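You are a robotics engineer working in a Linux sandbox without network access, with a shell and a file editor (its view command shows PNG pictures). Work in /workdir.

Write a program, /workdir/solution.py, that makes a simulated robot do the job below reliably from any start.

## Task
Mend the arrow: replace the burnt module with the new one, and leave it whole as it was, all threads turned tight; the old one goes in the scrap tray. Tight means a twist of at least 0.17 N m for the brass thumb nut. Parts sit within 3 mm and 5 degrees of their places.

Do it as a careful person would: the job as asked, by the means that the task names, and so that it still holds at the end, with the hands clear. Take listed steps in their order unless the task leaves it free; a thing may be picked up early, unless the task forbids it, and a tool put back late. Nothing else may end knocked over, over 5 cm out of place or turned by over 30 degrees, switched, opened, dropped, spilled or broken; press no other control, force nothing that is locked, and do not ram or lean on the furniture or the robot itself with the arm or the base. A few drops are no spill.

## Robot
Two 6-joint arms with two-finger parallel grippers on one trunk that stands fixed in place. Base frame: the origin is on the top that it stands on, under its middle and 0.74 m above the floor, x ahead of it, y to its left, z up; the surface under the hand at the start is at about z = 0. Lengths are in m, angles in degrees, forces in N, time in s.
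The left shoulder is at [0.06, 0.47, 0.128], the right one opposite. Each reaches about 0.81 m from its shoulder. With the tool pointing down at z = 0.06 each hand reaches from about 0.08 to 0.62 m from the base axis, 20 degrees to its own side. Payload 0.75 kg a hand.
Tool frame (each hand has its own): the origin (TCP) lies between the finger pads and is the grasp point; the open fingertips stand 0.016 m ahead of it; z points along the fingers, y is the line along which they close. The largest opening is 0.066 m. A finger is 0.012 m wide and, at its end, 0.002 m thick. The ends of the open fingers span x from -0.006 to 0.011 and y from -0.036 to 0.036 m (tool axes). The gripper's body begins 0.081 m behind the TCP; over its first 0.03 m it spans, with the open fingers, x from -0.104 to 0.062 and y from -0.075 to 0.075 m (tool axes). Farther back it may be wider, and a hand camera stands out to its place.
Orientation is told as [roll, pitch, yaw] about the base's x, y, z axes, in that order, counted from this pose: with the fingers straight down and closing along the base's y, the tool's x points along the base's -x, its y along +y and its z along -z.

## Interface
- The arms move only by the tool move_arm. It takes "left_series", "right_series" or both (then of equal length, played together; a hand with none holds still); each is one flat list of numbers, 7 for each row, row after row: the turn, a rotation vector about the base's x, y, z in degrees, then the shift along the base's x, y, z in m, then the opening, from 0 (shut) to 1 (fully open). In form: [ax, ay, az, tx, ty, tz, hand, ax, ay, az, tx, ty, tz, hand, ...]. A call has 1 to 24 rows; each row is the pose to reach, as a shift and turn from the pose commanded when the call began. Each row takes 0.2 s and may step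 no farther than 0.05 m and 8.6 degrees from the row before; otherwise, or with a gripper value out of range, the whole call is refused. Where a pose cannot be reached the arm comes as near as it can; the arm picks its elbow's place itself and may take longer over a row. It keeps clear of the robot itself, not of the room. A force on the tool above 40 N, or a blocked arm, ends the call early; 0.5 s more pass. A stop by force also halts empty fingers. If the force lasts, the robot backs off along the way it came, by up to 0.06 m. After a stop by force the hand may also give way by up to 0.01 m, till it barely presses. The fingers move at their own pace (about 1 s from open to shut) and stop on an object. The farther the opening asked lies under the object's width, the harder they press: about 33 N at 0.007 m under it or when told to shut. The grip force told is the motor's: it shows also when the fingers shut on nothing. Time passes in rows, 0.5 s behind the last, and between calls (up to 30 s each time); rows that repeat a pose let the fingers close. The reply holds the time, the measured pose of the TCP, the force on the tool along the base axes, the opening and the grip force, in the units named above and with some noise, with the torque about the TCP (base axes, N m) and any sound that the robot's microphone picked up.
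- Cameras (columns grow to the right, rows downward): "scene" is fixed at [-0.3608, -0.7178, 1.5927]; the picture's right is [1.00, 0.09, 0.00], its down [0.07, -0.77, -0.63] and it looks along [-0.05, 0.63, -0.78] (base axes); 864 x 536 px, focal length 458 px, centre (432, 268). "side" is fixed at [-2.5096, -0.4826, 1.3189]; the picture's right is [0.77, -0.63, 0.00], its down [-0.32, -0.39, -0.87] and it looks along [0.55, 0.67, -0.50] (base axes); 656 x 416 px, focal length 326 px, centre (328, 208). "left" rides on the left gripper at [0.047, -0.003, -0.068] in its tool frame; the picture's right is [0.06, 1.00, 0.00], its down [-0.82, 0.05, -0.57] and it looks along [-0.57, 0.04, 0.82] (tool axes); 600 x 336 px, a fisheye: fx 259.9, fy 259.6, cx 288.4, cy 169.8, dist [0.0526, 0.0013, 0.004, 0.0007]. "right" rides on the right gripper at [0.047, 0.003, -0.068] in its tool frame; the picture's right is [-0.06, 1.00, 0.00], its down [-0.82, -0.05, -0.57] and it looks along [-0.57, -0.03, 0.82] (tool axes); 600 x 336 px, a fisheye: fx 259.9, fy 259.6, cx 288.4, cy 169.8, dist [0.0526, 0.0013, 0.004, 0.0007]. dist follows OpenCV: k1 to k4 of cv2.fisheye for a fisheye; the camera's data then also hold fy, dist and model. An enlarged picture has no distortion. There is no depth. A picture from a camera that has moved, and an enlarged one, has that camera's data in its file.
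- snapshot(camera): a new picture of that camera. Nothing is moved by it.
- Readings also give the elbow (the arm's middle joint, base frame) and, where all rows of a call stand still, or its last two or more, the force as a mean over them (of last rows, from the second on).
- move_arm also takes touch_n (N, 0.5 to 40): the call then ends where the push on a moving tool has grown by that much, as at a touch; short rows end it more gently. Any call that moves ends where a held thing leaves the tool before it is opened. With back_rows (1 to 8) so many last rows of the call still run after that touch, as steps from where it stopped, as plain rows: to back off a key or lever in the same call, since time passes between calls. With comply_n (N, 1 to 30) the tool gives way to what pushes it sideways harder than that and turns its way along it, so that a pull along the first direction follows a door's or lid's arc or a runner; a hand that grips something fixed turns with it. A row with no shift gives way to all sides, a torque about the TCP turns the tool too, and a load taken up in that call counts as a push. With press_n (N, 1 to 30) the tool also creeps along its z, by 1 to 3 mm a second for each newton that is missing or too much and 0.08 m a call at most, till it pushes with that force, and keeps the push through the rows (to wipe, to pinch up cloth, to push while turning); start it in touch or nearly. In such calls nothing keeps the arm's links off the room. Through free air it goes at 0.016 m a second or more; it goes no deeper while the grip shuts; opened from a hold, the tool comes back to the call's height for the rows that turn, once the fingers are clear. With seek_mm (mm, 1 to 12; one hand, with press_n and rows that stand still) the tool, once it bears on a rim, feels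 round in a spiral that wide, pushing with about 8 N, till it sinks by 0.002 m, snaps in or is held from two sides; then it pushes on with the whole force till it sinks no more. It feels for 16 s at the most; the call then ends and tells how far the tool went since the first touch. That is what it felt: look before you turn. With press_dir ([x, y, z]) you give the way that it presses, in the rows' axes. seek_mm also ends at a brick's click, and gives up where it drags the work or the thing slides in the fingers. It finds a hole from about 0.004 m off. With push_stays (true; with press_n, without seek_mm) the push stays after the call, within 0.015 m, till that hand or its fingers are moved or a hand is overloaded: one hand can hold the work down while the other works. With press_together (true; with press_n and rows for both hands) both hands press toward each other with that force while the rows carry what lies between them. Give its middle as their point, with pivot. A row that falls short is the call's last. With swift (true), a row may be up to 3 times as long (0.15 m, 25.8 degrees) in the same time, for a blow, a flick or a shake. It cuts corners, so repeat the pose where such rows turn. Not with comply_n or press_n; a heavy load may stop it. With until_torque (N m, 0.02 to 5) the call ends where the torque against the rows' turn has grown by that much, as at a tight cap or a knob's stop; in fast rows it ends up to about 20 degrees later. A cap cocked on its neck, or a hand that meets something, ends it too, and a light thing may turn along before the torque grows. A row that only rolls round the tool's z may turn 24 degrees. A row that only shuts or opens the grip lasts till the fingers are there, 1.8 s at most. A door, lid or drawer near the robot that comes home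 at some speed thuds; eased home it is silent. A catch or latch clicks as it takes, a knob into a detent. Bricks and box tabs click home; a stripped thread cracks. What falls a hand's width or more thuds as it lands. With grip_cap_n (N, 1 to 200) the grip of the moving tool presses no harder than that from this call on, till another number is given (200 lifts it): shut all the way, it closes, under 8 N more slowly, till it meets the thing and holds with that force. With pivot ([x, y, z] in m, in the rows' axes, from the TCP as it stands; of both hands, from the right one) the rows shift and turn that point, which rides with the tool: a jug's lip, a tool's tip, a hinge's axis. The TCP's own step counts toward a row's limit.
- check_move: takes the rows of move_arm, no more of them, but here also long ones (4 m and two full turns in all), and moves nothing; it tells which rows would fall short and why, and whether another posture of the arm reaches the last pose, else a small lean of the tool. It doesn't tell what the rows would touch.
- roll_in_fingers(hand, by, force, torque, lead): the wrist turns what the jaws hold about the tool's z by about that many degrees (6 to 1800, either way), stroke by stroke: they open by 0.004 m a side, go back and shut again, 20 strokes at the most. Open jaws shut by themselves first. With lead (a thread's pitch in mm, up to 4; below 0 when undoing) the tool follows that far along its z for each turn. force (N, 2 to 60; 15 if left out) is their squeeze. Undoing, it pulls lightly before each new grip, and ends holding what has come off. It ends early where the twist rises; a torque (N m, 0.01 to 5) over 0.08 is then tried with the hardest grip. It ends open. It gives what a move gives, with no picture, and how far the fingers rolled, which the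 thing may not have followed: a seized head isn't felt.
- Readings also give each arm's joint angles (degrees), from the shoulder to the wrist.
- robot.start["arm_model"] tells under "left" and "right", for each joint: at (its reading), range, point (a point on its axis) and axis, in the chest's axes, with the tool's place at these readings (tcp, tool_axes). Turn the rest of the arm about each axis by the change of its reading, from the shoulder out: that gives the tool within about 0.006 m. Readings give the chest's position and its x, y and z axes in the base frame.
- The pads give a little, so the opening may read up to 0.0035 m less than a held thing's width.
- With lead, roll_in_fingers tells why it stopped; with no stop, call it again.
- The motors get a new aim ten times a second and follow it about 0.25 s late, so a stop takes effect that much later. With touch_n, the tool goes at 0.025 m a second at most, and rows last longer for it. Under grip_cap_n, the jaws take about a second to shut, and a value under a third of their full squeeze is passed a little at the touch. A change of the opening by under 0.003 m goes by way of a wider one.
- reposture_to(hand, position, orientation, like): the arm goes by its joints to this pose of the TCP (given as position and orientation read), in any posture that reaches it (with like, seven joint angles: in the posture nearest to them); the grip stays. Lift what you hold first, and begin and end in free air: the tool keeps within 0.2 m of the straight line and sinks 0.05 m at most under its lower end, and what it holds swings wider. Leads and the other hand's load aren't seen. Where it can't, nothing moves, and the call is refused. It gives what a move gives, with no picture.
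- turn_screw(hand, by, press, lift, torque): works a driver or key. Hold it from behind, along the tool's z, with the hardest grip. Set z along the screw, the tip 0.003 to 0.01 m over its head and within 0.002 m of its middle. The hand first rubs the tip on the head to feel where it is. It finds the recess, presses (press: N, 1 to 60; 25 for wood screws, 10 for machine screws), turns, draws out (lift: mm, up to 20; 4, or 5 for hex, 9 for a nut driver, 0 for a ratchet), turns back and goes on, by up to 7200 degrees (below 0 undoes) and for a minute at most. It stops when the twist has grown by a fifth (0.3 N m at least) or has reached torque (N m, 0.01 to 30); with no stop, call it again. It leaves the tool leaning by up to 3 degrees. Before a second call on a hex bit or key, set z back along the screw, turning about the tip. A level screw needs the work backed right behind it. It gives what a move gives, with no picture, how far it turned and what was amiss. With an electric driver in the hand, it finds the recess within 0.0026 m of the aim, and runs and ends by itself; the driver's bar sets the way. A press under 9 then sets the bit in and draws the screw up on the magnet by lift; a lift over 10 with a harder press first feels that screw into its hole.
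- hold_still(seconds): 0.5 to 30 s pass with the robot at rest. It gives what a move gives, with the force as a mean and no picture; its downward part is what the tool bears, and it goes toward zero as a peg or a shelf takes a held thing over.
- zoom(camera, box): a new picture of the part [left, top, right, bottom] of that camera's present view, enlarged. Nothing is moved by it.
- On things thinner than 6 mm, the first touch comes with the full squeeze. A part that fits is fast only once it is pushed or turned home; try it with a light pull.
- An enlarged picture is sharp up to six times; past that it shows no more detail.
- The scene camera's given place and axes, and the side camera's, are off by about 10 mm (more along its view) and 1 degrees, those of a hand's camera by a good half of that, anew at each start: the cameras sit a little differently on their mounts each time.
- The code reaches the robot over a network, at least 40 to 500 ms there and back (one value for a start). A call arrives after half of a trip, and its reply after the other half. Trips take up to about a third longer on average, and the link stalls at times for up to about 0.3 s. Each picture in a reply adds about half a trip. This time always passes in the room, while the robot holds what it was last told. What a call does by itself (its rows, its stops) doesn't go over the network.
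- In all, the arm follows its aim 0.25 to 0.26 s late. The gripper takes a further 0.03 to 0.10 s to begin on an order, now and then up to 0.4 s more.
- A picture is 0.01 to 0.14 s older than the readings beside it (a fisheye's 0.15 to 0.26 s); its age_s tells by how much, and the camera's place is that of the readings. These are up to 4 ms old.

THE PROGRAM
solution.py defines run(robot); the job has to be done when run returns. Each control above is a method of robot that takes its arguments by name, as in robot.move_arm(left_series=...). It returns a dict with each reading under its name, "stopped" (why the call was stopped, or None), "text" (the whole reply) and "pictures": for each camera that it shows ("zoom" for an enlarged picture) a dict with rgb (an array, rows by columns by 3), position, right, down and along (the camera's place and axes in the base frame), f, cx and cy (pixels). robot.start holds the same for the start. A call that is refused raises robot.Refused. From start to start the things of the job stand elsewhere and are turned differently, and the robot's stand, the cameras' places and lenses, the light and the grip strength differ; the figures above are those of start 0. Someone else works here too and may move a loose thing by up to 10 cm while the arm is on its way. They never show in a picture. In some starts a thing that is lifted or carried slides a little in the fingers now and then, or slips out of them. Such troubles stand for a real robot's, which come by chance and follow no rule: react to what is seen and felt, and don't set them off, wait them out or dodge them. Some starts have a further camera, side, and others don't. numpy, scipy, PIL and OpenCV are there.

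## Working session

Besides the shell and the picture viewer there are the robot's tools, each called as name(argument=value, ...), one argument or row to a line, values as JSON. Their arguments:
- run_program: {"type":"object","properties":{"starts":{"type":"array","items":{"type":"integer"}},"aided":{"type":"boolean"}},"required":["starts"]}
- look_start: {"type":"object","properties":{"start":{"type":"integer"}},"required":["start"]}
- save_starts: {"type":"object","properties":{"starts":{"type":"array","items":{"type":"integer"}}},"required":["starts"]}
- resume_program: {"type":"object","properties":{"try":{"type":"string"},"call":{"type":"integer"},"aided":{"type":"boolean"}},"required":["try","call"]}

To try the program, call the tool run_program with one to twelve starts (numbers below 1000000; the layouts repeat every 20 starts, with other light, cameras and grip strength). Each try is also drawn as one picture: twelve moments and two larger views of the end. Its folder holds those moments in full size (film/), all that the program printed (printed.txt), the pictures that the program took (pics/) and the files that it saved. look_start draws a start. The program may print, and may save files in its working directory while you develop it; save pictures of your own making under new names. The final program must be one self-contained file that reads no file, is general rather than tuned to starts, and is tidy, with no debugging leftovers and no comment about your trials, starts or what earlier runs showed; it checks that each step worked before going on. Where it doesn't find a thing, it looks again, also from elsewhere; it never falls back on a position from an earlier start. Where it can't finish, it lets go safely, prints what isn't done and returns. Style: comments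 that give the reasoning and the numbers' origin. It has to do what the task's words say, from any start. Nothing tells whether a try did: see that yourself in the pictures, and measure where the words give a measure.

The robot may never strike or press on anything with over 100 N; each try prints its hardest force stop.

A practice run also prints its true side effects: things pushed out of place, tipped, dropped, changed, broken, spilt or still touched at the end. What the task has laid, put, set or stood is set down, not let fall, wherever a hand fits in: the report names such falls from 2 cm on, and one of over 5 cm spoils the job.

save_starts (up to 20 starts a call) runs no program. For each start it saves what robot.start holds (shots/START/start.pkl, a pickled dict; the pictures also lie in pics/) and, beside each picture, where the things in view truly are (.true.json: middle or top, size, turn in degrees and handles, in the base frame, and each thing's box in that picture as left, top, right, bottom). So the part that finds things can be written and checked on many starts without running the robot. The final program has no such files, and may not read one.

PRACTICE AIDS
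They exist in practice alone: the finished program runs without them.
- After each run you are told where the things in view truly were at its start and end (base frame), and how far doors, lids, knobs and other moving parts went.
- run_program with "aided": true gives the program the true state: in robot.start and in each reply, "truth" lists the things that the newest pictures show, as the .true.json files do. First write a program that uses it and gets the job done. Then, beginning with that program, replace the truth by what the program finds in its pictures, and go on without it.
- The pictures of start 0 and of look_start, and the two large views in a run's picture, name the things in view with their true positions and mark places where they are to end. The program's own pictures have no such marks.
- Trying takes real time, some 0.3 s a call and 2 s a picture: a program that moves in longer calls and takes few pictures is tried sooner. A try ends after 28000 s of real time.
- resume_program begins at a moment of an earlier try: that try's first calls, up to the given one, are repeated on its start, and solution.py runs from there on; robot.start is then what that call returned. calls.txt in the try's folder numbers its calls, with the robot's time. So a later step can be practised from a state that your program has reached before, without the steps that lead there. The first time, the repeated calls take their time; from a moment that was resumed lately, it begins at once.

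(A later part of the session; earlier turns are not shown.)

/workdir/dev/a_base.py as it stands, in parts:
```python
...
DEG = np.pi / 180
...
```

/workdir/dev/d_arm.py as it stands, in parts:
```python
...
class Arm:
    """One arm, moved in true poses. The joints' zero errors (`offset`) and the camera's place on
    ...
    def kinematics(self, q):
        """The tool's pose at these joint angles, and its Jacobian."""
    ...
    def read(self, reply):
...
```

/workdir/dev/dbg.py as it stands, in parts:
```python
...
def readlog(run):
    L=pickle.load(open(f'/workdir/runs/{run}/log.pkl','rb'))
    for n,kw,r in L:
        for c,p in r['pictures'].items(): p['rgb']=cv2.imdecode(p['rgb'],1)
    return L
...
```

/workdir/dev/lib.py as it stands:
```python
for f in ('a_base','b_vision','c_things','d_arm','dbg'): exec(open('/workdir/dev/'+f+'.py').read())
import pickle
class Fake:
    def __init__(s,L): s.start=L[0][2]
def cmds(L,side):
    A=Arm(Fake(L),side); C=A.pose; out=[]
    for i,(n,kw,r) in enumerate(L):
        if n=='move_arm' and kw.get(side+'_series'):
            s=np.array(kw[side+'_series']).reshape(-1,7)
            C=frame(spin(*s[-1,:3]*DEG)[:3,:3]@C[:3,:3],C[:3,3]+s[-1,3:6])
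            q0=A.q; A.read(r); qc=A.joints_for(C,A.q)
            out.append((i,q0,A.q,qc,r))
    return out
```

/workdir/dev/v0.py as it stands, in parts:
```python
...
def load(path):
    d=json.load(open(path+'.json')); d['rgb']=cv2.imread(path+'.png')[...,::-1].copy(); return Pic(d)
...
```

run_program(
  starts=[16],
  aided=true,
)

```text
start 16: the program ran to its end; ended at 261 s after 164 calls; force stops 0; side effects: none; picture: runs/008_start16/film.png
truly, at the start (base frame, m): arrow sign board middle [0.227, 0.157, 0.024], turned -63.0 degrees; grey hood middle [0.261, 0.09, 0.026], turned -63.0 degrees; new module middle [0.163, -0.119, 0.01], turned 80.0 degrees; brass thumb nut middle [0.239, 0.079, 0.047], turned -63.0 degrees; scrap tray top [0.276, -0.152, 0.004], turned 82.0 degrees; scrap tray middle [0.276, -0.152, 0.012], turned 82.0 degrees; arrow sign leaflet middle [0.571, -0.008, 0.133], turned -90.0 degrees; yellow neon reel middle [0.545, 0.405, 0.018], turned -138.0 degrees; blue neon vee middle [0.294, -0.315, 0.008], turned -86.0 degrees; orange neon curl middle [0.391, -0.34, 0.008], turned -98.0 degrees; long blue neon stroke middle [0.195, -0.315, 0.008], turned -93.0 degrees
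truly, at the end (base frame, m): arrow sign board middle [0.218, 0.162, 0.024], turned -57.0 degrees; grey hood middle [0.259, 0.099, 0.026], turned -57.0 degrees; new module middle [0.163, -0.119, 0.01], turned 80.0 degrees; brass thumb nut middle [0.238, 0.085, 0.05], turned -160.0 degrees; scrap tray top [0.276, -0.152, 0.004], turned 82.0 degrees; scrap tray middle [0.276, -0.152, 0.012], turned 82.0 degrees; blue neon vee middle [0.294, -0.315, 0.008], turned -86.0 degrees; long blue neon stroke middle [0.195, -0.315, 0.008], turned -93.0 degrees; orange neon curl middle [0.391, -0.34, 0.008], turned -98.0 degrees; arrow sign leaflet middle [0.571, -0.008, 0.133], turned -90.0 degrees; marked clear plate middle [0.27, -0.53, 0.005], turned -90.0 degrees; cocktail sign leaflet middle [0.569, -0.53, 0.133], turned -90.0 degrees; yellow neon reel middle [0.545, 0.405, 0.018], turned -138.0 degrees
 0.04  1.59  2.31 -0.05]
  back [-0.72 -3.41  0.08  0.23  3.97  0.06]
relook 0.07 8 [-0.9   2.07 -0.15  0.33  0.15  0.21]
[{'name': 'brass thumb nut', 'centre': [0.243, 0.084, 0.049], 'size': [0.025, 0.025, 0.014], 'yaw': 166.0, 'tilt': 0, 'foot_top_z': [0.042, 0.056]}]
stroke 6 settle 5 [ 0.21  0.23 -0.11 -0.88  0.42  0.09]
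  grip [ 0.76  0.36 -0.1  -0.83  0.07  0.08] 0.0238 [ 2.78 -6.5   1.98] [0.4  0.11 0.01]
  rolled [-0.71  1.69  0.83  0.94  2.29  0.03] [-2.4  6.3 -0.2] [-0.22 -0.09 -0.06] None [('brass thumb nut', None, None)]
  open [0.05 1.41 0.63 1.   2.37 0.04]
  back [ 0.37 -2.51 -0.49 -0.16  3.61  0.34]
relook 0.08 9 [-1.35 -0.75  0.02 -0.03 -0.04 -4.15]
[{'name': 'brass thumb nut', 'centre': [0.238, 0.086, 0.049], 'size': [0.025, 0.025, 0.014], 'yaw': -95.0, 'tilt': 0, 'foot_top_z': [0.042, 0.056]}]
stroke 7 settle 9 [-0.28 -0.76  0.76 -0.26  0.03 -0.1 ]
  grip [ 0.3   0.74  0.89 -0.13 -0.11 -0.  ] 0.0234 [ 0.93 -2.17 -0.03] [0.1  0.02 0.05]
  rolled [-3.34  0.39  1.38  1.37  2.34 -0.33] [-4.2 11.1  0.3] [-0.18 -0.05 -0.07] None [('brass thumb nut', None, None)]
  open [0.36 0.31 1.96 1.34 1.96 0.27]
  back [-0.34 -2.46  0.73  0.06  3.68  0.18]
relook 0.11 12 [-1.09  1.43 -0.11  0.24  0.17  1.45]
[{'name': 'brass thumb nut', 'centre': [0.239, 0.084, 0.049], 'size': [0.025, 0.025, 0.014], 'yaw': 3.0, 'tilt': 0, 'foot_top_z': [0.042, 0.056]}]
stroke 8 settle 5 [ 0.57 -0.18  0.15  0.11  0.35 -0.08]
  grip [ 1.64 -0.77  0.25  0.17  0.13 -0.09] 0.0238 [ 0.28 -0.1  -0.46] [-0.18 -0.01  0.  ]
  rolled [-1.56  1.32  1.2   1.86  1.81 -0.34] [-3.6  7.7  0.3] [-0.24 -0.04 -0.11] None [('brass thumb nut', None, None)]
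  open [ 0.21  0.84  1.89  1.9   2.02 -0.11]
  back [-0.01 -3.11  1.7   0.89  3.04 -0.02]
relook 0.05 6 [-0.55 -0.36  0.01 -0.01 -0.01 -0.62]
[{'name': 'brass thumb nut', 'centre': [0.237, 0.087, 0.049], 'size': [0.025, 0.025, 0.014], 'yaw': 100.0, 'tilt': 0, 'foot_top_z': [0.042, 0.056]}]
stroke 9 settle 9 [ 0.92  0.1  -0.36 -0.63 -0.19  0.24]
  grip [ 0.25  0.57 -0.37 -0.7  -0.12  0.34] 0.0238 [ 1.55 -4.96  3.83] [ 0.4   0.06 -0.08]
  rolled [-3.84  0.43 -0.09  0.62  1.87 -0.03] [-4.9 10.7  0.2] [-0.17 -0.02 -0.06] None [('brass thumb nut', None, None)]
  open [-1.08  0.51 -1.1   0.64  1.73  0.06]
  back [-0.25 -0.61 -1.54 -0.76  3.2   0.52]
relook 0.06 6 [-0.   -0.49  0.03 -0.06 -0.03  0.42]
[{'name': 'brass thumb nut', 'centre': [0.238, 0.085, 0.05], 'size': [0.025, 0.025, 0.014], 'yaw': -160.0, 'tilt': 0, 'foot_top_z': [0.043, 0.057]}]
```

```bash
cd /workdir/runs; cat 008*/printed.txt | cut -c1-330
```

```text
0.9739583333333334 [ 44.51  -7.73 -68.31]
guess [0.22 0.15 0.  ] -64.00000997688738 0.8736059479553904 235 [0.22 0.15 0.  ]
offset [ 0.03  0.16  0.13 -0.86 -0.52  0.06] res [0. 0. 0. 0. 0. 0.]
miss [-0.15 -0.84 -0.48 -8.82  0.3   9.62]
0.875 196 [ -3.9    1.19  -0.92 -17.38  27.79   5.98]
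offset [ 0.04  0.3  -0.41 -2.67  0.22 -2.62] res [0.04 0.1  0.09 1.63 0.07 0.07]
miss [  0.76   0.36  -0.15   7.91 -17.46  -3.38]
0.8871794871794871 173 [-1.6   1.6   0.02 -1.45  0.63 -0.02]
offset [ 0.    0.41 -0.56 -2.66  0.39 -2.49] res [1.61 0.59 0.08 1.45 0.06 0.1 ]
miss [  0.11  -0.67   4.41 -22.42   5.65  -3.19]
0.8715083798882681 156 [ 0.52 -0.46  0.13  0.21  4.32  0.6 ]
offset [ 0.    0.44 -0.6  -2.65  0.32 -2.45] res [1.61 0.55 0.08 1.37 0.08 0.1 ]
board [232.76 160.19   0.  ] -63.094829963760155
after move [ 0.8   0.58  1.93  0.18 -0.02  0.18]
  settle 8 [-0.08  0.3  -0.36  0.18 -0.42  0.15] [ 0.2   0.6   0.25  0.06 -0.03 -0.2 ]
relook 0.88 164 [ 0.46 -0.67  0.12 -1.28  2.05 -2.19]
after move [-0.39  0.2  -0.56 -0.05  0.31 -0.3 ]
  settle 3 [ 0.1  -0.39 -0.08 -0.14  0.1  -0.2 ] [-0.25 -0.49 -0.25  0.06 -0.03 -0.2 ]
relook 0.89 150 [-0.35  0.16 -0.05 -1.13  0.46  0.95]
after move [-0.12 -0.14  0.66 -0.11 -0.16 -0.24]
  settle 0 [-0.12 -0.14  0.66 -0.11 -0.16 -0.24] [-0.06  0.6   0.25 -0.06 -0.03  0.2 ]
relook 0.91 134 [ 0.2  -0.23 -0.08 -0.96  0.2  -1.33]
every row is in reach
wobble [-0.81 -2.72 -0.77 -0.85  0.42  0.09]
stroke 0 settle 5 [ 0.26 -0.19 -0.76 -0.13  0.53  0.08]
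  grip [ 0.62  0.07 -0.67 -0.14  0.39  0.08] 0.0238 [-1.62  1.02  0.04] [-0.01 -0.08  0.09]
    [ 0.71  0.47 -0.65 -0.01  0.39  9.28] [-1.3 -0.9 -0.1] [-0.01  0.11 -0.17]
    [ 0.62  1.55 -0.69  0.46  0.38 20.07] [-1.9  4.  -0.5] [-0.45  0.08 -0.06]
    [ 0.49  1.74 -0.68  0.52  0.37 29.86] [ 0.5 -0.6  0.6] [-0.17  0.08 -0.12]
    [-0.4   1.89 -0.42  1.    0.44 39.76] [-1.7  4.4  0.1] [-0.32 -0.02 -0.06]
    [-0.5   1.85 -0.38  1.38  0.29 50.06] [-1.2  4.4  0. ] [-0.24  0.11 -0.04]
    [-0.64  1.72 -0.34  1.66  0.04 59.96] [-2.2  4.4  0.7] [-0.23  0.13 -0.04]
    [-0.73  3.02 -0.37  2.11 -0.29 69.96] [-1.3  3.9  0. ] [-0.07  0.16 -0.06]
    [-0.97  3.84 -0.43  2.45 -0.61 80.07] [-2.7  4.5 -0.1] [-0.21  0.04 -0.06]
    [-1.01  3.98 -0.31  2.58 -0.83 90.07] [-0.9  5.5 -0.6] [-0.02  0.18 -0.1 ]
    [ -1.13   4.09  -0.05   3.06  -1.33 100.08] [-0.5  2.7 -1.2] [ 0.18  0.32 -0.09]
  rolled [-1.13  4.09 -0.05  2.62  1.31  0.09] [-0.5  2.7 -1.2] [ 0.18  0.32 -0.09] None [('brass thumb nut', None, None)]
  open [0.53 4.01 0.56 2.68 0.88 0.28]
  back [ 1.8  -0.72  1.75  0.9   2.51  0.34]
relook 0.92 98 [ 1.68  2.96  0.39 -0.22  0.84 22.28]
[{'name': 'brass thumb nut', 'centre': [0.242, 0.081, 0.047], 'size': [0.025, 0.025, 0.014], 'yaw': 32.0, 'tilt': 0, 'foot_top_z': [0.04, 0.054]}]
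stroke 1 settle 9 [ 0.05  0.78 -0.48  0.3  -0.38  0.16]
  grip [-0.31  0.09 -0.57  0.38 -0.18  0.07] 0.0238 [-1.    2.58 -0.15] [-0.3  -0.01 -0.03]
  rolled [-0.89  2.54  1.12  1.74  1.37 -0.18] [-1.9  6.7 -3.2] [-0.14  0.06 -0.09] None [('brass thumb nut', None, None)]
  open [0.49 2.16 0.61 1.8  1.44 0.23]
  back [ 0.14 -1.92 -0.55  0.95  2.61  0.14]
relook 0.67 73 [ 1.72  0.86  0.09 -0.37  0.3  16.53]
[{'name': 'brass thumb nut', 'centre': [0.244, 0.084, 0.047], 'size': [0.025, 0.025, 0.014], 'yaw': 130.0, 'tilt': 0, 'foot_top_z': [0.04, 0.054]}]
stroke 2 settle 6 [-0.38  0.36  0.55 -0.8  -0.18  0.05]
  grip [-0.87  0.52  0.55 -0.79 -0.04  0.06] 0.0241 [-0.56 -0.33  0.35] [ 0.12 -0.02 -0.08]
  rolled [-1.4   1.07  0.75  0.78  1.74 -0.02] [-4.4  7.5  0.4] [-0.15  0.04 -0.13] None [('brass thumb nut', None, None)]
  open [-0.23  1.12  0.05  0.84  1.81  0.28]
  back [ 0.47 -0.73 -1.27 -0.35  3.18  0.13]
relook 0.91 97 [-0.15  1.79 -0.26  0.5   0.54  7.11]
[{'name': 'brass thumb nut', 'centre': [0.245, 0.084, 0.048], 'size': [0.025, 0.025, 0.014], 'yaw': -130.0, 'tilt': 0, 'foot_top_z': [0.041, 0.055]}]
stroke 3 settle 6 [ 0.14  0.44 -0.95 -0.06  0.15  0.13]
  grip [ 0.14 -0.01 -1.04  0.    0.07  0.02] 0.0234 [ 0.84 -1.56 -0.09] [-0.13  0.09 -0.02]
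  rolled [-2.    1.76  0.08  1.52  1.65 -0.44] [-3.4  7.5 -0.4] [-0.22 -0.04 -0.15] None [('brass thumb nut', None, None)]
  open [-0.1   1.29  0.06  1.56  1.85  0.08]
  back [-0.61 -2.06 -0.29  0.72  2.86 -0.11]
relook 0.69 74 [ -0.73  -0.67   0.13  -0.01   0.76 -15.53]
[{'name': 'brass thumb nut', 'centre': [0.241, 0.087, 0.048], 'size': [0.025, 0.025, 0.014], 'yaw': -30.0, 'tilt': 0, 'foot_top_z': [0.041, 0.055]}]
stroke 4 settle 8 [ 0.07 -0.44  0.54 -0.03 -0.12 -0.28]
  grip [-0.9   1.13  0.48  0.19  0.09 -0.28] 0.0238 [ 0.95 -1.49  0.07] [0.27 0.01 0.  ]
  rolled [-3.89  0.94  0.85  1.44  2.   -0.63] [-3.2  8.5 -0.4] [-0.07  0.04 -0.13] None [('brass thumb nut', None, None)]
  open [-1.35  0.35  1.34  1.48  1.69 -0.03]
  back [-0.99 -3.44 -0.4   0.21  3.3   0.19]
relook 0.68 76 [ 0.06 -1.24  0.16  0.7  -0.06  4.36]
[{'name': 'brass thumb nut', 'centre': [0.242, 0.086, 0.048], 'size': [0.025, 0.025, 0.014], 'yaw': 66.0, 'tilt': 0, 'foot_top_z': [0.041, 0.055]}]
stroke 5 settle 9 [-1.06  0.19 -0.43 -0.46  0.28 -0.01]
  grip [-1.08  0.77 -0.11 -0.32  0.27 -0.01] 0.0238 [ 2.12 -2.66  0.2 ] [ 0.26  0.09 -0.08]
  rolled [-2.73  2.19  0.23  1.43  2.44 -0.04] [-3.8  9.2  0.1] [-0.27 -0.1  -0.1 ] None [('brass thumb nut', None, None)]
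  open [-1.78  1.79  0.04  1.59  2.31 -0.05]
  back [-0.72 -3.41  0.08  0.23  3.97  0.06]
relook 0.07 8 [-0.9   2.07 -0.15  0.33  0.15  0.21]
[{'name': 'brass thumb nut', 'centre': [0.243, 0.084, 0.049], 'size': [0.025, 0.025, 0.014], 'yaw': 166.0, 'tilt': 0, 'foot_top_z': [0.042, 0.056]}]
stroke 6 settle 5 [ 0.21  0.23 -0.11 -0.88  0.42  0.09]
  grip [ 0.76  0.36 -0.1  -0.83  0.07  0.08] 0.0238 [ 2.78 -6.5   1.98] [0.4  0.11 0.01]
  rolled [-0.71  1.69  0.83  0.94  2.29  0.03] [-2.4  6.3 -0.2] [-0.22 -0.09 -0.06] None [('brass thumb nut', None, None)]
  open [0.05 1.41 0.63 1.   2.37 0.04]
  back [ 0.37 -2.51 -0.49 -0.16  3.61  0.34]
relook 0.08 9 [-1.35 -0.75  0.02 -0.03 -0.04 -4.15]
[{'name': 'brass thumb nut', 'centre': [0.238, 0.086, 0.049], 'size': [0.025, 0.025, 0.014], 'yaw': -95.0, 'tilt': 0, 'foot_top_z': [0.042, 0.056]}]
stroke 7 settle 9 [-0.28 -0.76  0.76 -0.26  0.03 -0.1 ]
  grip [ 0.3   0.74  0.89 -0.13 -0.11 -0.  ] 0.0234 [ 0.93 -2.17 -0.03] [0.1  0.02 0.05]
  rolled [-3.34  0.39  1.38  1.37  2.34 -0.33] [-4.2 11.1  0.3] [-0.18 -0.05 -0.07] None [('brass thumb nut', None, None)]
  open [0.36 0.31 1.96 1.34 1.96 0.27]
  back [-0.34 -2.46  0.73  0.06  3.68  0.18]
relook 0.11 12 [-1.09  1.43 -0.11  0.24  0.17  1.45]
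[{'name': 'brass thumb nut', 'centre': [0.239, 0.084, 0.049], 'size': [0.025, 0.025, 0.014], 'yaw': 3.0, 'tilt': 0, 'foot_top_z': [0.042, 0.056]}]
stroke 8 settle 5 [ 0.57 -0.18  0.15  0.11  0.35 -0.08]
  grip [ 1.64 -0.77  0.25  0.17  0.13 -0.09] 0.0238 [ 0.28 -0.1  -0.46] [-0.18 -0.01  0.  ]
  rolled [-1.56  1.32  1.2   1.86  1.81 -0.34] [-3.6  7.7  0.3] [-0.24 -0.04 -0.11] None [('brass thumb nut', None, None)]
  open [ 0.21  0.84  1.89  1.9   2.02 -0.11]
  back [-0.01 -3.11  1.7   0.89  3.04 -0.02]
relook 0.05 6 [-0.55 -0.36  0.01 -0.01 -0.01 -0.62]
[{'name': 'brass thumb nut', 'centre': [0.237, 0.087, 0.049], 'size': [0.025, 0.025, 0.014], 'yaw': 100.0, 'tilt': 0, 'foot_top_z': [0.042, 0.056]}]
stroke 9 settle 9 [ 0.92  0.1  -0.36 -0.63 -0.19  0.24]
  grip [ 0.25  0.57 -0.37 -0.7  -0.12  0.34] 0.0238 [ 1.55 -4.96  3.83] [ 0.4   0.06 -0.08]
  rolled [-3.84  0.43 -0.09  0.62  1.87 -0.03] [-4.9 10.7  0.2] [-0.17 -0.02 -0.06] None [('brass thumb nut', None, None)]
  open [-1.08  0.51 -1.1   0.64  1.73  0.06]
  back [-0.25 -0.61 -1.54 -0.76  3.2   0.52]
relook 0.06 6 [-0.   -0.49  0.03 -0.06 -0.03  0.42]
[{'name': 'brass thumb nut', 'centre': [0.238, 0.085, 0.05], 'size': [0.025, 0.025, 0.014], 'yaw': -160.0, 'tilt': 0, 'foot_top_z': [0.043, 0.057]}]
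```

```bash
cd /workdir/dev; cat > t10.py <<'E'
exec(open('lib.py').read())
L=readlog('008_start16'); last=None
print(L[0][2]['left_orientation'],L[0][2]['left_position'],L[0][2]['left_joint angles'],L[0][2]['arm_model']['left']['at'])
for i,q0,q,qc,r in cmds(L,'left')[:75]:
    print(i,'q',q/DEG,'lead',(qc-q)/DEG,r['left_wrist_force'],r['left_wrist_torque'],r['left_opening']); last=qc
E
python3 t10.py
```

```text
[0.7, 0.9, -0.1] [0.3488, 0.2302, 0.2117] [39.7, 3.9, 0.0, 88.4, 0.0, 88.9, 39.5] [39.69, 3.9, 0.0, 88.38, 0.05, 88.89, 39.5]
2 q [47.61  1.59 95.7  14.2  96.03 47.76] lead [ 0.04 -0.33 -0.01  0.57  0.35 -0.33] [5.6, -5.4, 1.8] [0.0, -0.08, -0.09] 0.066
6 q [56.89  6.02 99.64 10.92 75.9  83.28] lead [-0.07  0.46  0.58  0.9  -0.73 -0.31] [0.6, -0.8, 2.1] [0.06, 0.12, -0.06] 0.066
8 q [ 56.37   3.61 111.51  10.15  73.1   37.31] lead [-0.22 -0.31 -0.02 -0.07  0.03 -0.14] [3.2, -7.1, -0.7] [0.1, 0.08, 0.03] 0.066
10 q [64.31 17.42 92.18  1.81 71.16 94.06] lead [-0.15  0.08 -0.27  0.89 -0.45 -0.67] [-2.6, 7.7, -2.1] [-0.11, 0.0, -0.05] 0.066
12 q [64.58 17.82 93.53  2.51 68.45 94.12] lead [-0.15  0.07  0.65  1.23 -0.83 -1.37] [1.5, 0.1, 3.0] [0.11, -0.05, 0.05] 0.066
13 q [64.59 17.79 94.08  2.53 68.03 94.09] lead [-0.16  0.2   0.25  1.38 -0.48 -1.56] [1.1, -1.5, 2.5] [0.13, -0.07, 0.05] 0.066
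14 q [64.62 17.77 94.14  2.84 67.79 93.41] lead [-0.2   0.23  0.19  1.2  -0.4  -1.07] [1.5, -1.3, 2.0] [0.15, -0.04, 0.05] 0.066
15 q [64.62 17.82 94.15  2.85 67.81 94.01] lead [-0.19  0.17  0.19  0.87 -0.47 -0.81] [1.1, 1.4, 0.3] [-0.1, 0.0, -0.04] 0.066
16 q [64.6  17.58 94.25  2.73 67.77 93.64] lead [-0.18 -0.77 -0.46  0.81 -0.28 -0.9 ] [3.2, -3.7, -3.2] [0.06, 0.1, 0.04] 0.066
17 q [64.64 17.6  94.1   2.59 67.6  93.73] lead [-0.22 -0.81 -0.3   0.88 -0.3  -0.37] [3.6, -6.3, -2.6] [0.05, 0.1, -0.04] 0.066
18 q [64.66 17.55 94.16  2.48 67.58 94.3 ] lead [-0.23 -0.76 -0.36  0.97 -0.01 -0.71] [2.0, -3.3, -2.4] [-0.14, 0.02, -0.08] 0.066
19 q [64.66 17.54 93.93  2.42 68.43 94.23] lead [-0.24 -0.74 -0.13  1.1  -0.68 -1.29] [-0.2, 0.1, -2.9] [-0.04, 0.05, 0.1] 0.066
20 q [64.63 17.58 94.37  2.49 67.45 94.15] lead [-0.2   0.46  0.1   1.11 -0.29 -1.39] [1.2, 0.0, 2.1] [0.08, 0.11, 0.08] 0.066
22 q [64.45 19.03 94.8   2.91 66.27 93.22] lead [-0.6   0.3   0.24  1.06 -0.56 -1.04] [-0.6, 0.4, 2.2] [0.12, -0.03, 0.06] 0.066
23 q [64.42 19.06 94.86  2.9  65.98 93.4 ] lead [-0.57  0.26  0.19  1.11 -0.39 -0.57] [-1.4, 2.1, 2.1] [-0.1, -0.01, -0.05] 0.066
24 q [64.44 19.06 94.73  2.81 66.39 93.86] lead [-0.59 -0.96 -0.2   1.3  -0.55 -0.98] [-0.4, 0.8, -3.8] [-0.15, 0.03, -0.04] 0.066
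25 q [64.49 18.96 94.82  3.   66.12 93.32] lead [-0.64 -0.85 -0.31  1.26 -0.44 -1.17] [0.1, -2.2, -2.6] [0.13, -0.03, 0.0] 0.066
27 q [64.46 19.57 96.22  3.03 63.81 93.29] lead [-0.45  0.37  0.11  1.02 -0.34 -0.48] [0.1, -0.2, 3.3] [0.08, 0.07, -0.04] 0.066
30 q [64.45 19.93 95.95  3.89 64.27 43.16] lead [-0.2   0.8  -1.23  0.26  0.74 -0.67] [-1.3, 5.9, 0.7] [-0.08, 0.02, 0.09] 0.0429
31 q [64.48 20.08 95.67  3.32 64.62 43.04] lead [-0.23  0.65 -0.95  0.09  0.12  0.08] [-3.1, 8.0, 0.2] [-0.14, 0.02, -0.05] 0.0429
32 q [64.42 20.12 95.6   2.86 64.47 43.47] lead [-0.17  0.6  -0.88  0.22  0.09  0.06] [-2.3, 5.2, 0.9] [0.05, 0.09, -0.1] 0.0429
33 q [64.44 20.12 95.65  3.11 64.09 43.47] lead [-0.19  0.61 -0.92  0.27  0.58 -0.4 ] [-1.2, 0.7, 1.9] [0.17, -0.01, 0.05] 0.0429
34 q [64.41 20.15 95.59  3.17 64.74 43.44] lead [-0.16  0.58 -0.87  0.03  0.23 -0.39] [-3.0, 5.5, 0.2] [-0.12, -0.02, 0.07] 0.0429
35 q [64.44 20.18 95.55  3.09 64.55 43.49] lead [-0.19  0.55 -0.83  0.05  0.17 -0.5 ] [-1.9, 3.4, 1.0] [0.04, 0.09, 0.04] 0.0429
36 q [64.4  20.15 95.58  3.1  64.41 43.45] lead [-0.37  0.09 -0.74  0.09  0.34 -0.26] [-1.4, 1.7, -0.1] [-0.01, -0.08, 0.09] 0.0238
37 q [64.39 20.16 95.56  3.   64.41 52.68] lead [-0.32  0.07 -0.71  0.1   0.32  0.59] [-1.3, -0.9, -0.1] [-0.01, 0.11, -0.17] 0.0234
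38 q [64.44 20.18 95.52  2.53 64.49 63.72] lead [-0.34  0.04 -0.67  0.49  0.24 -0.39] [-1.9, 4.0, -0.5] [-0.45, 0.08, -0.06] 0.0234
39 q [64.42 20.18 95.54  2.52 64.51 73.5 ] lead [-0.29  0.01 -0.63  0.42  0.14 -0.1 ] [0.5, -0.6, 0.6] [-0.17, 0.08, -0.12] 0.0234
40 q [64.58 20.16 95.51  2.11 64.81 83.72] lead [-0.4  -0.   -0.55  0.73 -0.24 -0.24] [-1.7, 4.4, 0.1] [-0.32, -0.02, -0.06] 0.0234
41 q [64.73 20.19 95.46  1.77 64.91 94.32] lead [-0.48 -0.09 -0.42  0.9  -0.46 -0.69] [-1.2, 4.4, 0.0] [-0.24, 0.11, -0.04] 0.0234
42 q [ 64.87  20.16  95.49   1.48  64.91 104.48] lead [-0.53 -0.13 -0.34  0.98 -0.62 -0.68] [-2.2, 4.4, 0.7] [-0.23, 0.13, -0.04] 0.0234
43 q [ 64.89  20.21  95.44   1.02  65.02 114.71] lead [-0.46 -0.25 -0.18  1.21 -0.9  -0.71] [-1.3, 3.9, 0.0] [-0.07, 0.16, -0.06] 0.0234
44 q [ 64.92  20.23  95.42   0.68  65.13 124.99] lead [-0.37 -0.38 -0.01  1.26 -1.23 -0.76] [-2.7, 4.5, -0.1] [-0.21, 0.04, -0.06] 0.0234
45 q [ 64.94  20.28  95.33   0.59  65.27 135.05] lead [-0.25 -0.51  0.23  1.02 -1.59 -0.53] [-0.9, 5.5, -0.6] [-0.02, 0.18, -0.1] 0.0234
46 q [ 65.14  20.36  95.16   0.1   65.57 145.45] lead [-0.27 -0.67  0.51  1.1  -2.06 -0.6 ] [-0.5, 2.7, -1.2] [0.18, 0.32, -0.09] 0.0234
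47 q [ 65.17  20.34  95.05   0.02  65.28 145.72] lead [-0.06 -0.47  0.37  1.11 -1.74 -0.66] [-1.3, 4.8, -0.3] [-0.02, 0.07, -0.07] 0.0426
48 q [64.95 21.45 93.01  2.05 67.82 44.69] lead [-0.35  0.57 -0.98  0.25  0.56 -0.53] [-2.7, 2.1, 0.3] [0.1, 0.0, 0.05] 0.0426
50 q [63.64 20.44 95.51  3.34 64.24 43.58] lead [-0.58 -0.38 -0.08  0.05  0.18 -0.4 ] [2.5, -9.2, 1.1] [0.16, -0.06, 0.03] 0.0422
51 q [63.37 20.32 95.55  3.39 65.11 43.51] lead [-0.31 -0.45 -0.81  0.1   0.33  0.2 ] [0.9, -3.0, -3.9] [-0.16, 0.01, -0.04] 0.0426
52 q [63.78 19.57 96.39  2.79 63.99 44.24] lead [ 0.26 -0.54 -0.3   0.18  0.14  0.1 ] [4.4, -8.4, -0.3] [0.1, 0.06, 0.02] 0.0426
53 q [63.8  19.47 96.61  3.11 63.74 44.11] lead [ 0.24 -0.44 -0.51  0.29  0.27 -0.38] [4.6, -8.6, -1.0] [0.13, 0.0, 0.04] 0.0426
54 q [63.81 19.46 96.62  3.11 63.74 44.12] lead [ 0.23 -0.43 -0.53  0.29  0.1  -0.46] [4.4, -8.6, -1.2] [0.13, 0.02, 0.06] 0.0426
55 q [63.81 19.45 96.6   3.11 63.78 44.03] lead [ 0.23 -0.41 -0.5   0.16 -0.12 -0.43] [1.4, -3.3, -0.9] [0.0, 0.09, 0.07] 0.0426
56 q [63.85 19.39 96.72  2.96 63.13 44.21] lead [ 0.19 -0.36 -0.63  0.28  0.35 -0.22] [4.3, -7.9, -1.4] [0.05, 0.13, -0.06] 0.0426
57 q [63.9  19.37 96.75  3.2  63.36 43.86] lead [ 0.14 -0.33 -0.65  0.2   0.4  -0.34] [2.8, -5.4, -2.3] [0.08, 0.0, 0.03] 0.0426
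58 q [63.89 19.36 96.74  3.28 63.3  43.82] lead [ 0.14 -0.32 -0.65 -0.26  0.39  0.4 ] [2.9, -6.8, -1.5] [0.06, 0.12, -0.04] 0.0426
59 q [63.89 19.31 96.78  2.64 63.29 44.5 ] lead [ 0.14 -0.28 -0.69  0.06  0.46  0.06] [4.8, -7.4, -1.7] [0.04, 0.09, -0.04] 0.0426
60 q [64.02 19.39 96.68  2.56 63.52 44.57] lead [-0.12 -0.01 -0.78  0.2   0.19 -0.21] [-1.2, 2.6, 0.0] [-0.3, -0.01, -0.03] 0.0238
61 q [ 64.3   20.06  95.27   1.14  65.79 145.18] lead [-0.15 -0.49  0.3   1.03 -1.62 -0.33] [-1.9, 6.7, -3.2] [-0.14, 0.06, -0.09] 0.0238
62 q [ 64.37  20.39  94.87   1.09  65.95 145.68] lead [ 0.03 -0.22  0.45  1.02 -1.74 -0.62] [-3.2, 8.2, 0.1] [-0.09, 0.03, 0.01] 0.0429
63 q [64.49 21.16 93.89  2.08 67.35 45.3 ] lead [-0.29  0.54 -0.98  0.41  0.28 -0.53] [-4.1, 7.5, 0.7] [-0.02, -0.05, 0.06] 0.0429
65 q [63.73 20.4  95.5   3.5  64.12 44.2 ] lead [-0.65 -0.34 -0.13  0.07  0.04 -0.2 ] [2.4, -8.1, 1.0] [0.18, 0.06, 0.04] 0.0426
66 q [63.22 19.78 96.49  2.88 63.58 44.93] lead [-0.46 -0.59 -0.3   0.09  0.35 -0.1 ] [3.6, -8.6, -1.9] [0.01, 0.06, -0.05] 0.0429
67 q [63.15 19.64 96.48  3.27 63.97 44.1 ] lead [-0.38 -0.63 -0.99  0.3   0.33 -0.23] [0.8, -1.8, -3.5] [0.16, 0.0, 0.07] 0.0429
68 q [63.16 19.38 96.4   3.5  63.68 44.12] lead [-0.4  -0.47 -1.01  0.35  0.45 -0.08] [1.2, -4.4, -3.2] [0.13, -0.02, -0.03] 0.0429
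69 q [63.16 19.29 96.39  3.49 64.05 44.33] lead [-0.39 -0.39 -1.    0.43  0.26 -0.02] [-0.6, 0.0, -3.6] [-0.11, 0.03, -0.06] 0.0429
70 q [63.   19.29 96.57  3.9  63.67 43.89] lead [-0.24  0.8  -0.59  0.1   0.25 -0.15] [-0.5, -1.6, 1.9] [0.14, 0.0, 0.04] 0.0429
71 q [62.98 19.29 96.57  3.9  63.82 43.88] lead [-0.19  0.21 -0.85  0.04  0.14  0.06] [-0.5, 0.8, 1.0] [0.12, -0.02, -0.08] 0.0241
72 q [ 63.61  20.25  95.02   2.24  66.17 145.14] lead [-0.62 -0.52  0.33  1.22 -1.7  -0.78] [-4.4, 7.5, 0.4] [-0.15, 0.04, -0.13] 0.0241
73 q [ 63.62  20.55  94.69   2.18  66.27 145.47] lead [-0.38 -0.23  0.4   1.21 -1.77 -0.92] [-4.2, 8.5, -0.1] [-0.1, 0.0, 0.03] 0.0429
74 q [63.29 21.62 93.29  3.52 68.   44.45] lead [-0.2   0.41 -0.87  0.12  0.32 -0.06] [-2.9, 3.9, 0.2] [0.08, -0.07, 0.04] 0.0429
76 q [63.28 20.03 96.11  3.19 63.72 44.66] lead [-0.75 -0.3  -0.24 -0.    0.31  0.11] [2.0, -9.1, 0.3] [0.07, 0.07, -0.06] 0.0429
77 q [62.9  19.96 96.17  2.95 64.5  44.9 ] lead [-0.37 -0.39 -0.96  0.04  0.51  0.12] [-0.5, -0.2, -3.6] [-0.12, -0.04, -0.08] 0.0429
78 q [62.89 19.97 95.92  3.41 64.9  44.51] lead [-0.35 -0.54 -0.87  0.4   0.29 -0.48] [0.0, -1.9, -2.7] [0.1, -0.04, 0.03] 0.0429
79 q [62.85 19.96 95.83  3.56 64.86 44.32] lead [-0.32 -0.6  -0.85  0.59  0.35 -0.56] [0.7, -2.8, -3.5] [-0.01, -0.06, -0.01] 0.0429
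80 q [62.87 19.77 95.89  4.11 64.92 44.13] lead [-0.34 -0.41 -0.91  0.32  0.33 -0.54] [-0.4, 1.2, -3.8] [-0.07, -0.11, 0.04] 0.0429
81 q [63.15 19.51 96.61  3.11 63.8  44.87] lead [ 0.22 -0.61 -0.31  0.13  0.24 -0.16] [4.3, -8.9, -1.9] [0.13, 0.01, 0.06] 0.0429
82 q [63.25 19.48 96.68  3.03 63.7  44.89] lead [-0.12  0.02 -0.63  0.26  0.38 -0.38] [0.9, -0.9, 0.7] [-0.13, 0.09, -0.02] 0.0234
83 q [ 63.69  19.96  95.7    1.46  65.77 145.54] lead [-0.33 -0.36  0.17  1.27 -1.45 -0.55] [-3.4, 7.5, -0.4] [-0.22, -0.04, -0.15] 0.0234
84 q [ 63.75  20.41  94.98   1.44  66.24 146.12] lead [-0.14 -0.36  0.63  1.23 -1.89 -0.92] [-4.1, 6.9, 0.0] [-0.09, -0.04, 0.0] 0.0436
85 q [63.79 21.   94.14  2.41 67.53 45.56] lead [-0.25  0.71 -1.11  0.33  0.5  -0.39] [-3.6, 5.8, 0.0] [0.0, -0.07, 0.05] 0.0436
87 q [63.47 20.42 95.54  3.25 64.58 43.95] lead [-0.36 -0.39  0.06  0.28 -0.3  -0.32] [2.6, -7.8, 1.7] [0.11, 0.01, 0.06] 0.0432
88 q [63.43 20.35 95.58  3.24 65.03 43.92] lead [-0.31 -0.51 -0.67  0.08  0.21  0.3 ] [-0.4, -1.7, -3.0] [-0.15, -0.01, -0.02] 0.0436
89 q [63.43 20.36 95.51  3.24 65.51 44.04] lead [-0.32 -0.69 -0.75  0.11  0.16  0.32] [-0.1, 0.3, -4.9] [-0.14, 0.04, -0.06] 0.0436
90 q [63.4  19.25 96.62  3.19 63.71 44.59] lead [ 0.25 -0.62 -0.19 -0.03  0.18 -0.06] [4.8, -8.8, -1.7] [0.1, 0.13, -0.05] 0.0436
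```

```bash
cd /workdir/dev; sed -i 's/A=Arm(Fake(L),side); C=A.pose; out=\[\]/A=Arm(Fake(L),side); C=frame(DOWN[:3,:3],A.pose[:3,3]); out=[]/' lib.py; cat > t10.py <<'E'
exec(open('lib.py').read())
L=readlog('008_start16'); last=None
for i,q0,q,qc,r in cmds(L,'left')[:52]:
    A=Arm(Fake(L),'left'); J=A.kinematics(q)[1]
    print(i,'q',q/DEG,'lead',(qc-q)/DEG,'tau',J.T@np.r_[r['left_wrist_force'],r['left_wrist_torque']],'ori',(J@(qc-q))[3:]/DEG); last=qc
import glob
for k in range(20):
    s=pickle.load(open(f'/workdir/shots/{k}/start.pkl','rb')); print(k,s['left_orientation'],s['right_orientation'],s['left_position'],s['right_position'])
E
python3 t10.py
```

```text
2 q [47.61  1.59 95.7  14.2  96.03 47.76] lead [ 0.12 -1.06  0.69  0.39 -0.76 -0.15] tau [-0.45 -0.07 -2.27 -0.03 -1.46 -0.09] ori [-1.12 -0.47 -0.03]
6 q [56.89  6.02 99.64 10.92 75.9  83.28] lead [ 0.37 -0.04  1.12  0.08 -1.65  0.44] tau [-0.   -0.66 -0.76  0.12 -0.06 -0.04] ori [-0.38 -0.27  0.39]
8 q [ 56.37   3.61 111.51  10.15  73.1   37.31] lead [-0.19 -1.03  0.79 -0.05 -1.21 -0.03] tau [ 0.12  0.15 -2.18  0.35 -1.4   0.05] ori [-1.12 -0.9   0.33]
10 q [64.31 17.42 92.18  1.81 71.16 94.06] lead [ 0.3  -0.31  0.31 -0.11 -1.29  0.21] tau [-0.33  1.05  2.91 -0.19  1.51 -0.05] ori [-1.11 -0.66 -0.08]
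12 q [64.58 17.82 93.53  2.51 68.45 94.12] lead [ 0.29 -0.32  1.22  0.21 -1.68 -0.44] tau [-0.65 -1.23 -0.93 -0.3  -0.04  0.05] ori [-0.79 -0.18 -0.58]
13 q [64.59 17.79 94.08  2.53 68.03 94.09] lead [ 0.28 -0.19  0.83  0.36 -1.33 -0.63] tau [-0.21 -1.06 -1.18 -0.13 -0.28  0.05] ori [-0.78 -0.03 -0.72]
14 q [64.62 17.77 94.14  2.84 67.79 93.41] lead [ 0.25 -0.17  0.77  0.19 -1.26 -0.13] tau [-0.41 -0.82 -1.01 -0.2  -0.25  0.05] ori [-0.66 -0.15 -0.25]
15 q [64.62 17.82 94.15  2.85 67.81 94.01] lead [ 0.25 -0.22  0.76 -0.15 -1.31  0.14] tau [-0.63 -0.18  0.07 -0.27  0.06 -0.04] ori [-0.62 -0.47 -0.11]
16 q [64.6  17.58 94.25  2.73 67.77 93.64] lead [ 0.27 -1.17  0.12 -0.22 -1.14  0.05] tau [-0.64  1.26 -0.47 -0.18 -0.85  0.04] ori [-1.87 -1.14 -0.26]
17 q [64.64 17.6  94.1   2.59 67.6  93.73] lead [ 0.24 -1.19  0.27 -0.16 -1.14  0.59] tau [-0.26  0.89 -1.43 -0.05 -1.35 -0.04] ori [-1.77 -1.02  0.34]
18 q [64.66 17.55 94.16  2.48 67.58 94.3 ] lead [ 0.22 -1.14  0.21 -0.08 -0.85  0.24] tau [-0.12  0.75 -0.64 -0.04 -0.88 -0.08] ori [-1.56 -0.83  0.03]
19 q [64.66 17.54 93.93  2.42 68.43 94.23] lead [ 0.21 -1.13  0.44  0.07 -1.53 -0.34] tau [-0.04  1.23  0.85  0.1   0.02  0.1 ] ori [-2.03 -0.92 -0.47]
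20 q [64.63 17.58 94.37  2.49 67.45 94.15] lead [ 0.24  0.07  0.67  0.08 -1.14 -0.45] tau [-0.55 -0.8  -0.63 -0.09  0.01  0.09] ori [-0.4  -0.13 -0.61]
22 q [64.45 19.03 94.8   2.91 66.27 93.22] lead [-0.16 -0.1   0.82  0.04 -1.43 -0.08] tau [ 0.1  -0.81 -0.31  0.04  0.22  0.06] ori [-0.64 -0.3   0.16]
23 q [64.42 19.06 94.86  2.9  65.98 93.4 ] lead [-0.13 -0.12  0.76  0.08 -1.24  0.4 ] tau [ 0.23 -0.85  0.13  0.08  0.41 -0.05] ori [-0.55 -0.21  0.62]
24 q [64.44 19.06 94.73  2.81 66.39 93.86] lead [-0.14 -1.35  0.37  0.26 -1.41 -0.  ] tau [ 0.05  1.56  1.21  0.04  0.06 -0.05] ori [-2.25 -0.84  0.31]
25 q [64.49 18.96 94.82  3.   66.12 93.32] lead [-0.2  -1.24  0.27  0.23 -1.32 -0.2 ] tau [ 0.35  1.11  0.17  0.07 -0.3   0.  ] ori [-2.14 -0.82  0.15]
27 q [64.46 19.57 96.22  3.03 63.81 93.29] lead [-0.   -0.01  0.68 -0.03 -1.2   0.53] tau [ 0.04 -1.33 -0.87  0.04  0.06 -0.03] ori [-0.43 -0.26  0.58]
30 q [64.45 19.93 95.95  3.89 64.27 43.16] lead [-0.14  0.13 -0.16  0.17 -0.8  -0.49] tau [-0.61  0.04  1.69 -0.18  1.1   0.09] ori [-0.83 -0.25 -0.23]
31 q [64.48 20.08 95.67  3.32 64.62 43.04] lead [-0.17 -0.02  0.12 -0.02 -1.41  0.28] tau [-0.14  0.38  2.65 -0.1   1.59 -0.06] ori [-1.15 -0.61  0.51]
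32 q [64.42 20.12 95.6   2.86 64.47 43.47] lead [-0.1  -0.07  0.19  0.1  -1.44  0.27] tau [ 0.08  0.09  1.72 -0.04  1.22 -0.1 ] ori [-1.21 -0.51  0.48]
33 q [64.44 20.12 95.65  3.11 64.09 43.47] lead [-0.13 -0.06  0.14  0.17 -0.96 -0.2 ] tau [ 0.3  -0.59  0.01  0.1   0.38  0.06] ori [-0.85 -0.26  0.04]
34 q [64.41 20.15 95.59  3.17 64.74 43.44] lead [-0.1  -0.1   0.2  -0.07 -1.31 -0.2 ] tau [0.13 0.23 1.89 0.1  1.13 0.06] ori [-1.05 -0.61 -0.07]
35 q [64.44 20.18 95.55  3.09 64.55 43.49] lead [-0.13 -0.12  0.24 -0.06 -1.36 -0.31] tau [ 0.1  -0.09  1.09  0.11  0.85  0.04] ori [-1.09 -0.62 -0.14]
36 q [64.4  20.15 95.58  3.1  64.41 43.45] lead [-0.31 -0.58  0.33 -0.02 -1.19 -0.06] tau [0.16 0.15 0.69 0.06 0.38 0.09] ori [-1.29 -0.67  0.3 ]
37 q [64.39 20.16 95.56  3.   64.41 52.68] lead [-0.17 -0.58  0.32 -0.23 -1.16  0.98] tau [ 0.84  0.06 -0.02  0.3   0.01 -0.17] ori [-1.13 -0.81  1.1 ]
38 q [64.44 20.18 95.52  2.53 64.49 63.72] lead [-0.1  -0.56  0.28 -0.05 -1.14  0.18] tau [ 0.09  0.15  1.22  0.19  0.52 -0.08] ori [-1.25 -0.68  0.31]
39 q [64.42 20.18 95.54  2.52 64.51 73.5 ] lead [ 0.03 -0.53  0.22 -0.32 -1.11  0.63] tau [ 0.03 -0.43 -0.53  0.05 -0.26 -0.13] ori [-1.12 -0.88  0.51]
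40 q [64.58 20.16 95.51  2.11 64.81 83.72] lead [-0.01 -0.47  0.17 -0.18 -1.3   0.64] tau [-0.06 -0.02  1.23  0.    0.64 -0.07] ori [-1.34 -0.85  0.62]
41 q [64.73 20.19 95.46  1.77 64.91 94.32] lead [-0.04 -0.46  0.15 -0.15 -1.31  0.31] tau [-0.27  0.14  1.31  0.01  0.73 -0.05] ori [-1.39 -0.83  0.32]
42 q [ 64.87  20.16  95.49   1.48  64.91 104.48] lead [-0.04 -0.4   0.06 -0.19 -1.23  0.42] tau [ 0.12 -0.12  1.28  0.19  0.83 -0.05] ori [-1.33 -0.83  0.41]
43 q [ 64.89  20.21  95.44   1.02  65.02 114.71] lead [ 0.06 -0.41  0.05 -0.03 -1.25  0.45] tau [-0.13  0.28  1.35  0.04  0.82 -0.06] ori [-1.43 -0.72  0.4 ]
44 q [ 64.92  20.23  95.42   0.68  65.13 124.99] lead [ 0.16 -0.41  0.04 -0.01 -1.31  0.44] tau [ 0.3   0.23  1.57  0.18  0.87 -0.06] ori [-1.51 -0.73  0.29]
45 q [ 64.94  20.28  95.33   0.59  65.27 135.05] lead [ 0.28 -0.43  0.08 -0.26 -1.39  0.66] tau [-0.54  0.68  1.99 -0.17  1.13 -0.1 ] ori [-1.47 -0.96  0.28]
46 q [ 65.14  20.36  95.16   0.1   65.57 145.45] lead [ 0.23 -0.47  0.18 -0.12 -1.59  0.55] tau [-0.2   0.99  1.49  0.03  0.82 -0.09] ori [-1.65 -0.9   0.27]
47 q [ 65.17  20.34  95.05   0.02  65.28 145.72] lead [ 0.45 -0.27  0.03 -0.11 -1.26  0.49] tau [-0.29  0.47  1.7  -0.12  0.99 -0.07] ori [-1.31 -0.72 -0.  ]
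48 q [64.95 21.45 93.01  2.05 67.82 44.69] lead [-0.29 -0.12  0.1   0.13 -0.97 -0.33] tau [0.64 0.16 1.   0.26 0.7  0.05] ori [-0.95 -0.32  0.04]
50 q [63.64 20.44 95.51  3.34 64.24 43.58] lead [-0.52 -1.05  0.98 -0.05 -1.35 -0.21] tau [ 0.67 -1.02 -3.27  0.29 -1.75  0.04] ori [-1.24 -0.71  0.36]
51 q [63.37 20.32 95.55  3.39 65.11 43.51] lead [-0.24 -1.12  0.25 -0.02 -1.2   0.41] tau [ 0.24  1.31 -0.12  0.13 -0.76 -0.05] ori [-1.8  -0.97  0.71]
52 q [63.78 19.57 96.39  2.79 63.99 44.24] lead [ 0.33 -1.2   0.75  0.04 -1.38  0.32] tau [-0.2  -0.4  -2.94  0.01 -1.78  0.02] ori [-1.63 -0.8   0.07]
53 q [63.8  19.47 96.61  3.11 63.74 44.11] lead [ 0.31 -1.1   0.54  0.16 -1.26 -0.17] tau [-0.27 -0.12 -2.84 -0.06 -1.83  0.04] ori [-1.69 -0.7  -0.34]
54 q [63.81 19.46 96.62  3.11 63.74 44.12] lead [ 0.29 -1.09  0.53  0.17 -1.43 -0.25] tau [-0.22 -0.02 -2.75 -0.01 -1.81  0.07] ori [-1.85 -0.78 -0.4 ]
55 q [63.81 19.45 96.6   3.11 63.78 44.03] lead [ 0.29 -1.07  0.55  0.03 -1.65 -0.22] tau [-0.02  0.18 -0.9   0.15 -0.68  0.07] ori [-1.95 -0.97 -0.42]
56 q [63.85 19.39 96.72  2.96 63.13 44.21] lead [ 0.26 -1.02  0.42  0.15 -1.18 -0.  ] tau [-0.18  0.09 -2.5   0.02 -1.69 -0.05] ori [-1.64 -0.69 -0.15]
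57 q [63.9  19.37 96.75  3.2  63.36 43.86] lead [ 0.21 -1.    0.4   0.08 -1.13 -0.14] tau [-0.15  0.64 -1.32 -0.04 -1.14  0.03] ori [-1.58 -0.72 -0.25]
58 q [63.89 19.36 96.74  3.28 63.3  43.82] lead [ 0.22 -0.99  0.4  -0.4  -1.14  0.62] tau [ 0.13  0.24 -1.93  0.14 -1.36 -0.03] ori [-1.35 -1.08  0.29]
59 q [63.89 19.31 96.78  2.64 63.29 44.5 ] lead [ 0.22 -0.94  0.36 -0.09 -1.07  0.29] tau [-0.48  0.21 -2.37 -0.13 -1.67 -0.04] ori [-1.42 -0.8   0.07]
60 q [64.02 19.39 96.68  2.56 63.52 44.57] lead [-0.05 -0.67  0.28  0.06 -1.34  0.01] tau [ 0.03 -0.08  0.67  0.08  0.3  -0.04] ori [-1.57 -0.73  0.14]
61 q [ 64.3   20.06  95.27   1.14  65.79 145.18] lead [ 0.35 -0.29 -0.04 -0.18 -1.15  0.81] tau [-0.39  1.72  3.01 -0.17  1.26 -0.09] ori [-1.24 -0.81  0.4 ]
62 q [ 64.37  20.39  94.87   1.09  65.95 145.68] lead [ 0.53 -0.01  0.1  -0.19 -1.27  0.51] tau [-0.26  0.48  2.78 -0.07  1.68  0.01] ori [-0.97 -0.68 -0.07]
63 q [64.49 21.16 93.89  2.08 67.35 45.3 ] lead [-0.22 -0.14  0.09  0.27 -1.24 -0.31] tau [0.2  0.24 2.56 0.06 1.67 0.06] ori [-1.28 -0.34  0.06]
65 q [63.73 20.4  95.5   3.5  64.12 44.2 ] lead [-0.58 -1.01  0.93 -0.06 -1.5   0.01] tau [ 0.49 -0.83 -2.83  0.3  -1.47  0.05] ori [-1.36 -0.78  0.65]
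0 [0.2, 0.9, 0.0] [-1.2, 0.6, 0.7] [0.2825, 0.4297, 0.3377] [0.2858, 0.0117, 0.2081]
1 [0.9, 0.8, -0.2] [-1.0, 0.6, 0.5] [0.3164, 0.1584, 0.2825] [0.2727, -0.0903, 0.2104]
2 [0.9, 0.7, -0.1] [-1.0, 0.7, 0.4] [0.2828, 0.2142, 0.2843] [0.3352, -0.1052, 0.2105]
3 [0.9, 0.8, -0.2] [-1.0, 0.7, 0.4] [0.2932, 0.1991, 0.285] [0.3267, -0.1306, 0.2102]
4 [0.5, 1.1, -0.1] [-1.1, 0.9, 0.6] [0.3756, 0.2923, 0.2507] [0.344, -0.0692, 0.2088]
5 [0.2, 1.1, -0.1] [-1.1, 0.7, 0.4] [0.4045, 0.4033, 0.2624] [0.3508, -0.0303, 0.2088]
6 [1.0, 0.8, -0.3] [-1.0, 0.9, 0.5] [0.3249, 0.1383, 0.2649] [0.3336, -0.1099, 0.2098]
7 [0.7, 1.0, -0.1] [-0.9, 0.7, 0.6] [0.3604, 0.211, 0.2111] [0.3393, -0.089, 0.2096]
8 [0.7, 0.9, -0.1] [-1.0, 0.7, 0.3] [0.4005, 0.2453, 0.2107] [0.3234, -0.1386, 0.2103]
9 [0.9, 0.8, -0.3] [-1.0, 0.8, 0.4] [0.3111, 0.1674, 0.233] [0.3342, -0.1114, 0.2429]
10 [0.7, 0.9, -0.1] [-1.0, 0.8, 0.5] [0.3695, 0.194, 0.2108] [0.3381, -0.096, 0.2097]
11 [1.1, 0.7, -0.2] [-1.0, 0.8, 0.5] [0.3277, 0.131, 0.25] [0.3399, -0.0899, 0.2092]
12 [1.0, 0.8, -0.3] [-0.9, 0.8, 0.4] [0.3311, 0.1217, 0.2106] [0.3285, -0.1263, 0.2105]
13 [0.9, 0.8, -0.2] [-1.0, 0.8, 0.4] [0.2975, 0.1926, 0.2853] [0.328, -0.1279, 0.2469]
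14 [0.4, 1.2, -0.1] [-0.9, 0.7, 0.4] [0.4422, 0.3532, 0.2104] [0.3353, -0.1072, 0.2431]
15 [1.0, 0.8, -0.2] [-0.7, 0.9, 0.3] [0.3309, 0.1253, 0.2593] [0.3655, -0.201, 0.2113]
16 [0.7, 0.9, -0.1] [-1.0, 0.9, 0.6] [0.3488, 0.2302, 0.2117] [0.3482, -0.0422, 0.2091]
17 [0.9, 0.8, -0.1] [-1.0, 0.8, 0.6] [0.3049, 0.1797, 0.2506] [0.3404, -0.0877, 0.2097]
18 [0.1, 1.1, 0.0] [-1.2, 0.7, 0.5] [0.3212, 0.4566, 0.2645] [0.2865, 0.005, 0.2087]
19 [0.9, 0.7, -0.1] [-1.0, 0.8, 0.4] [0.3207, 0.1495, 0.2594] [0.3416, -0.0836, 0.2099]
```

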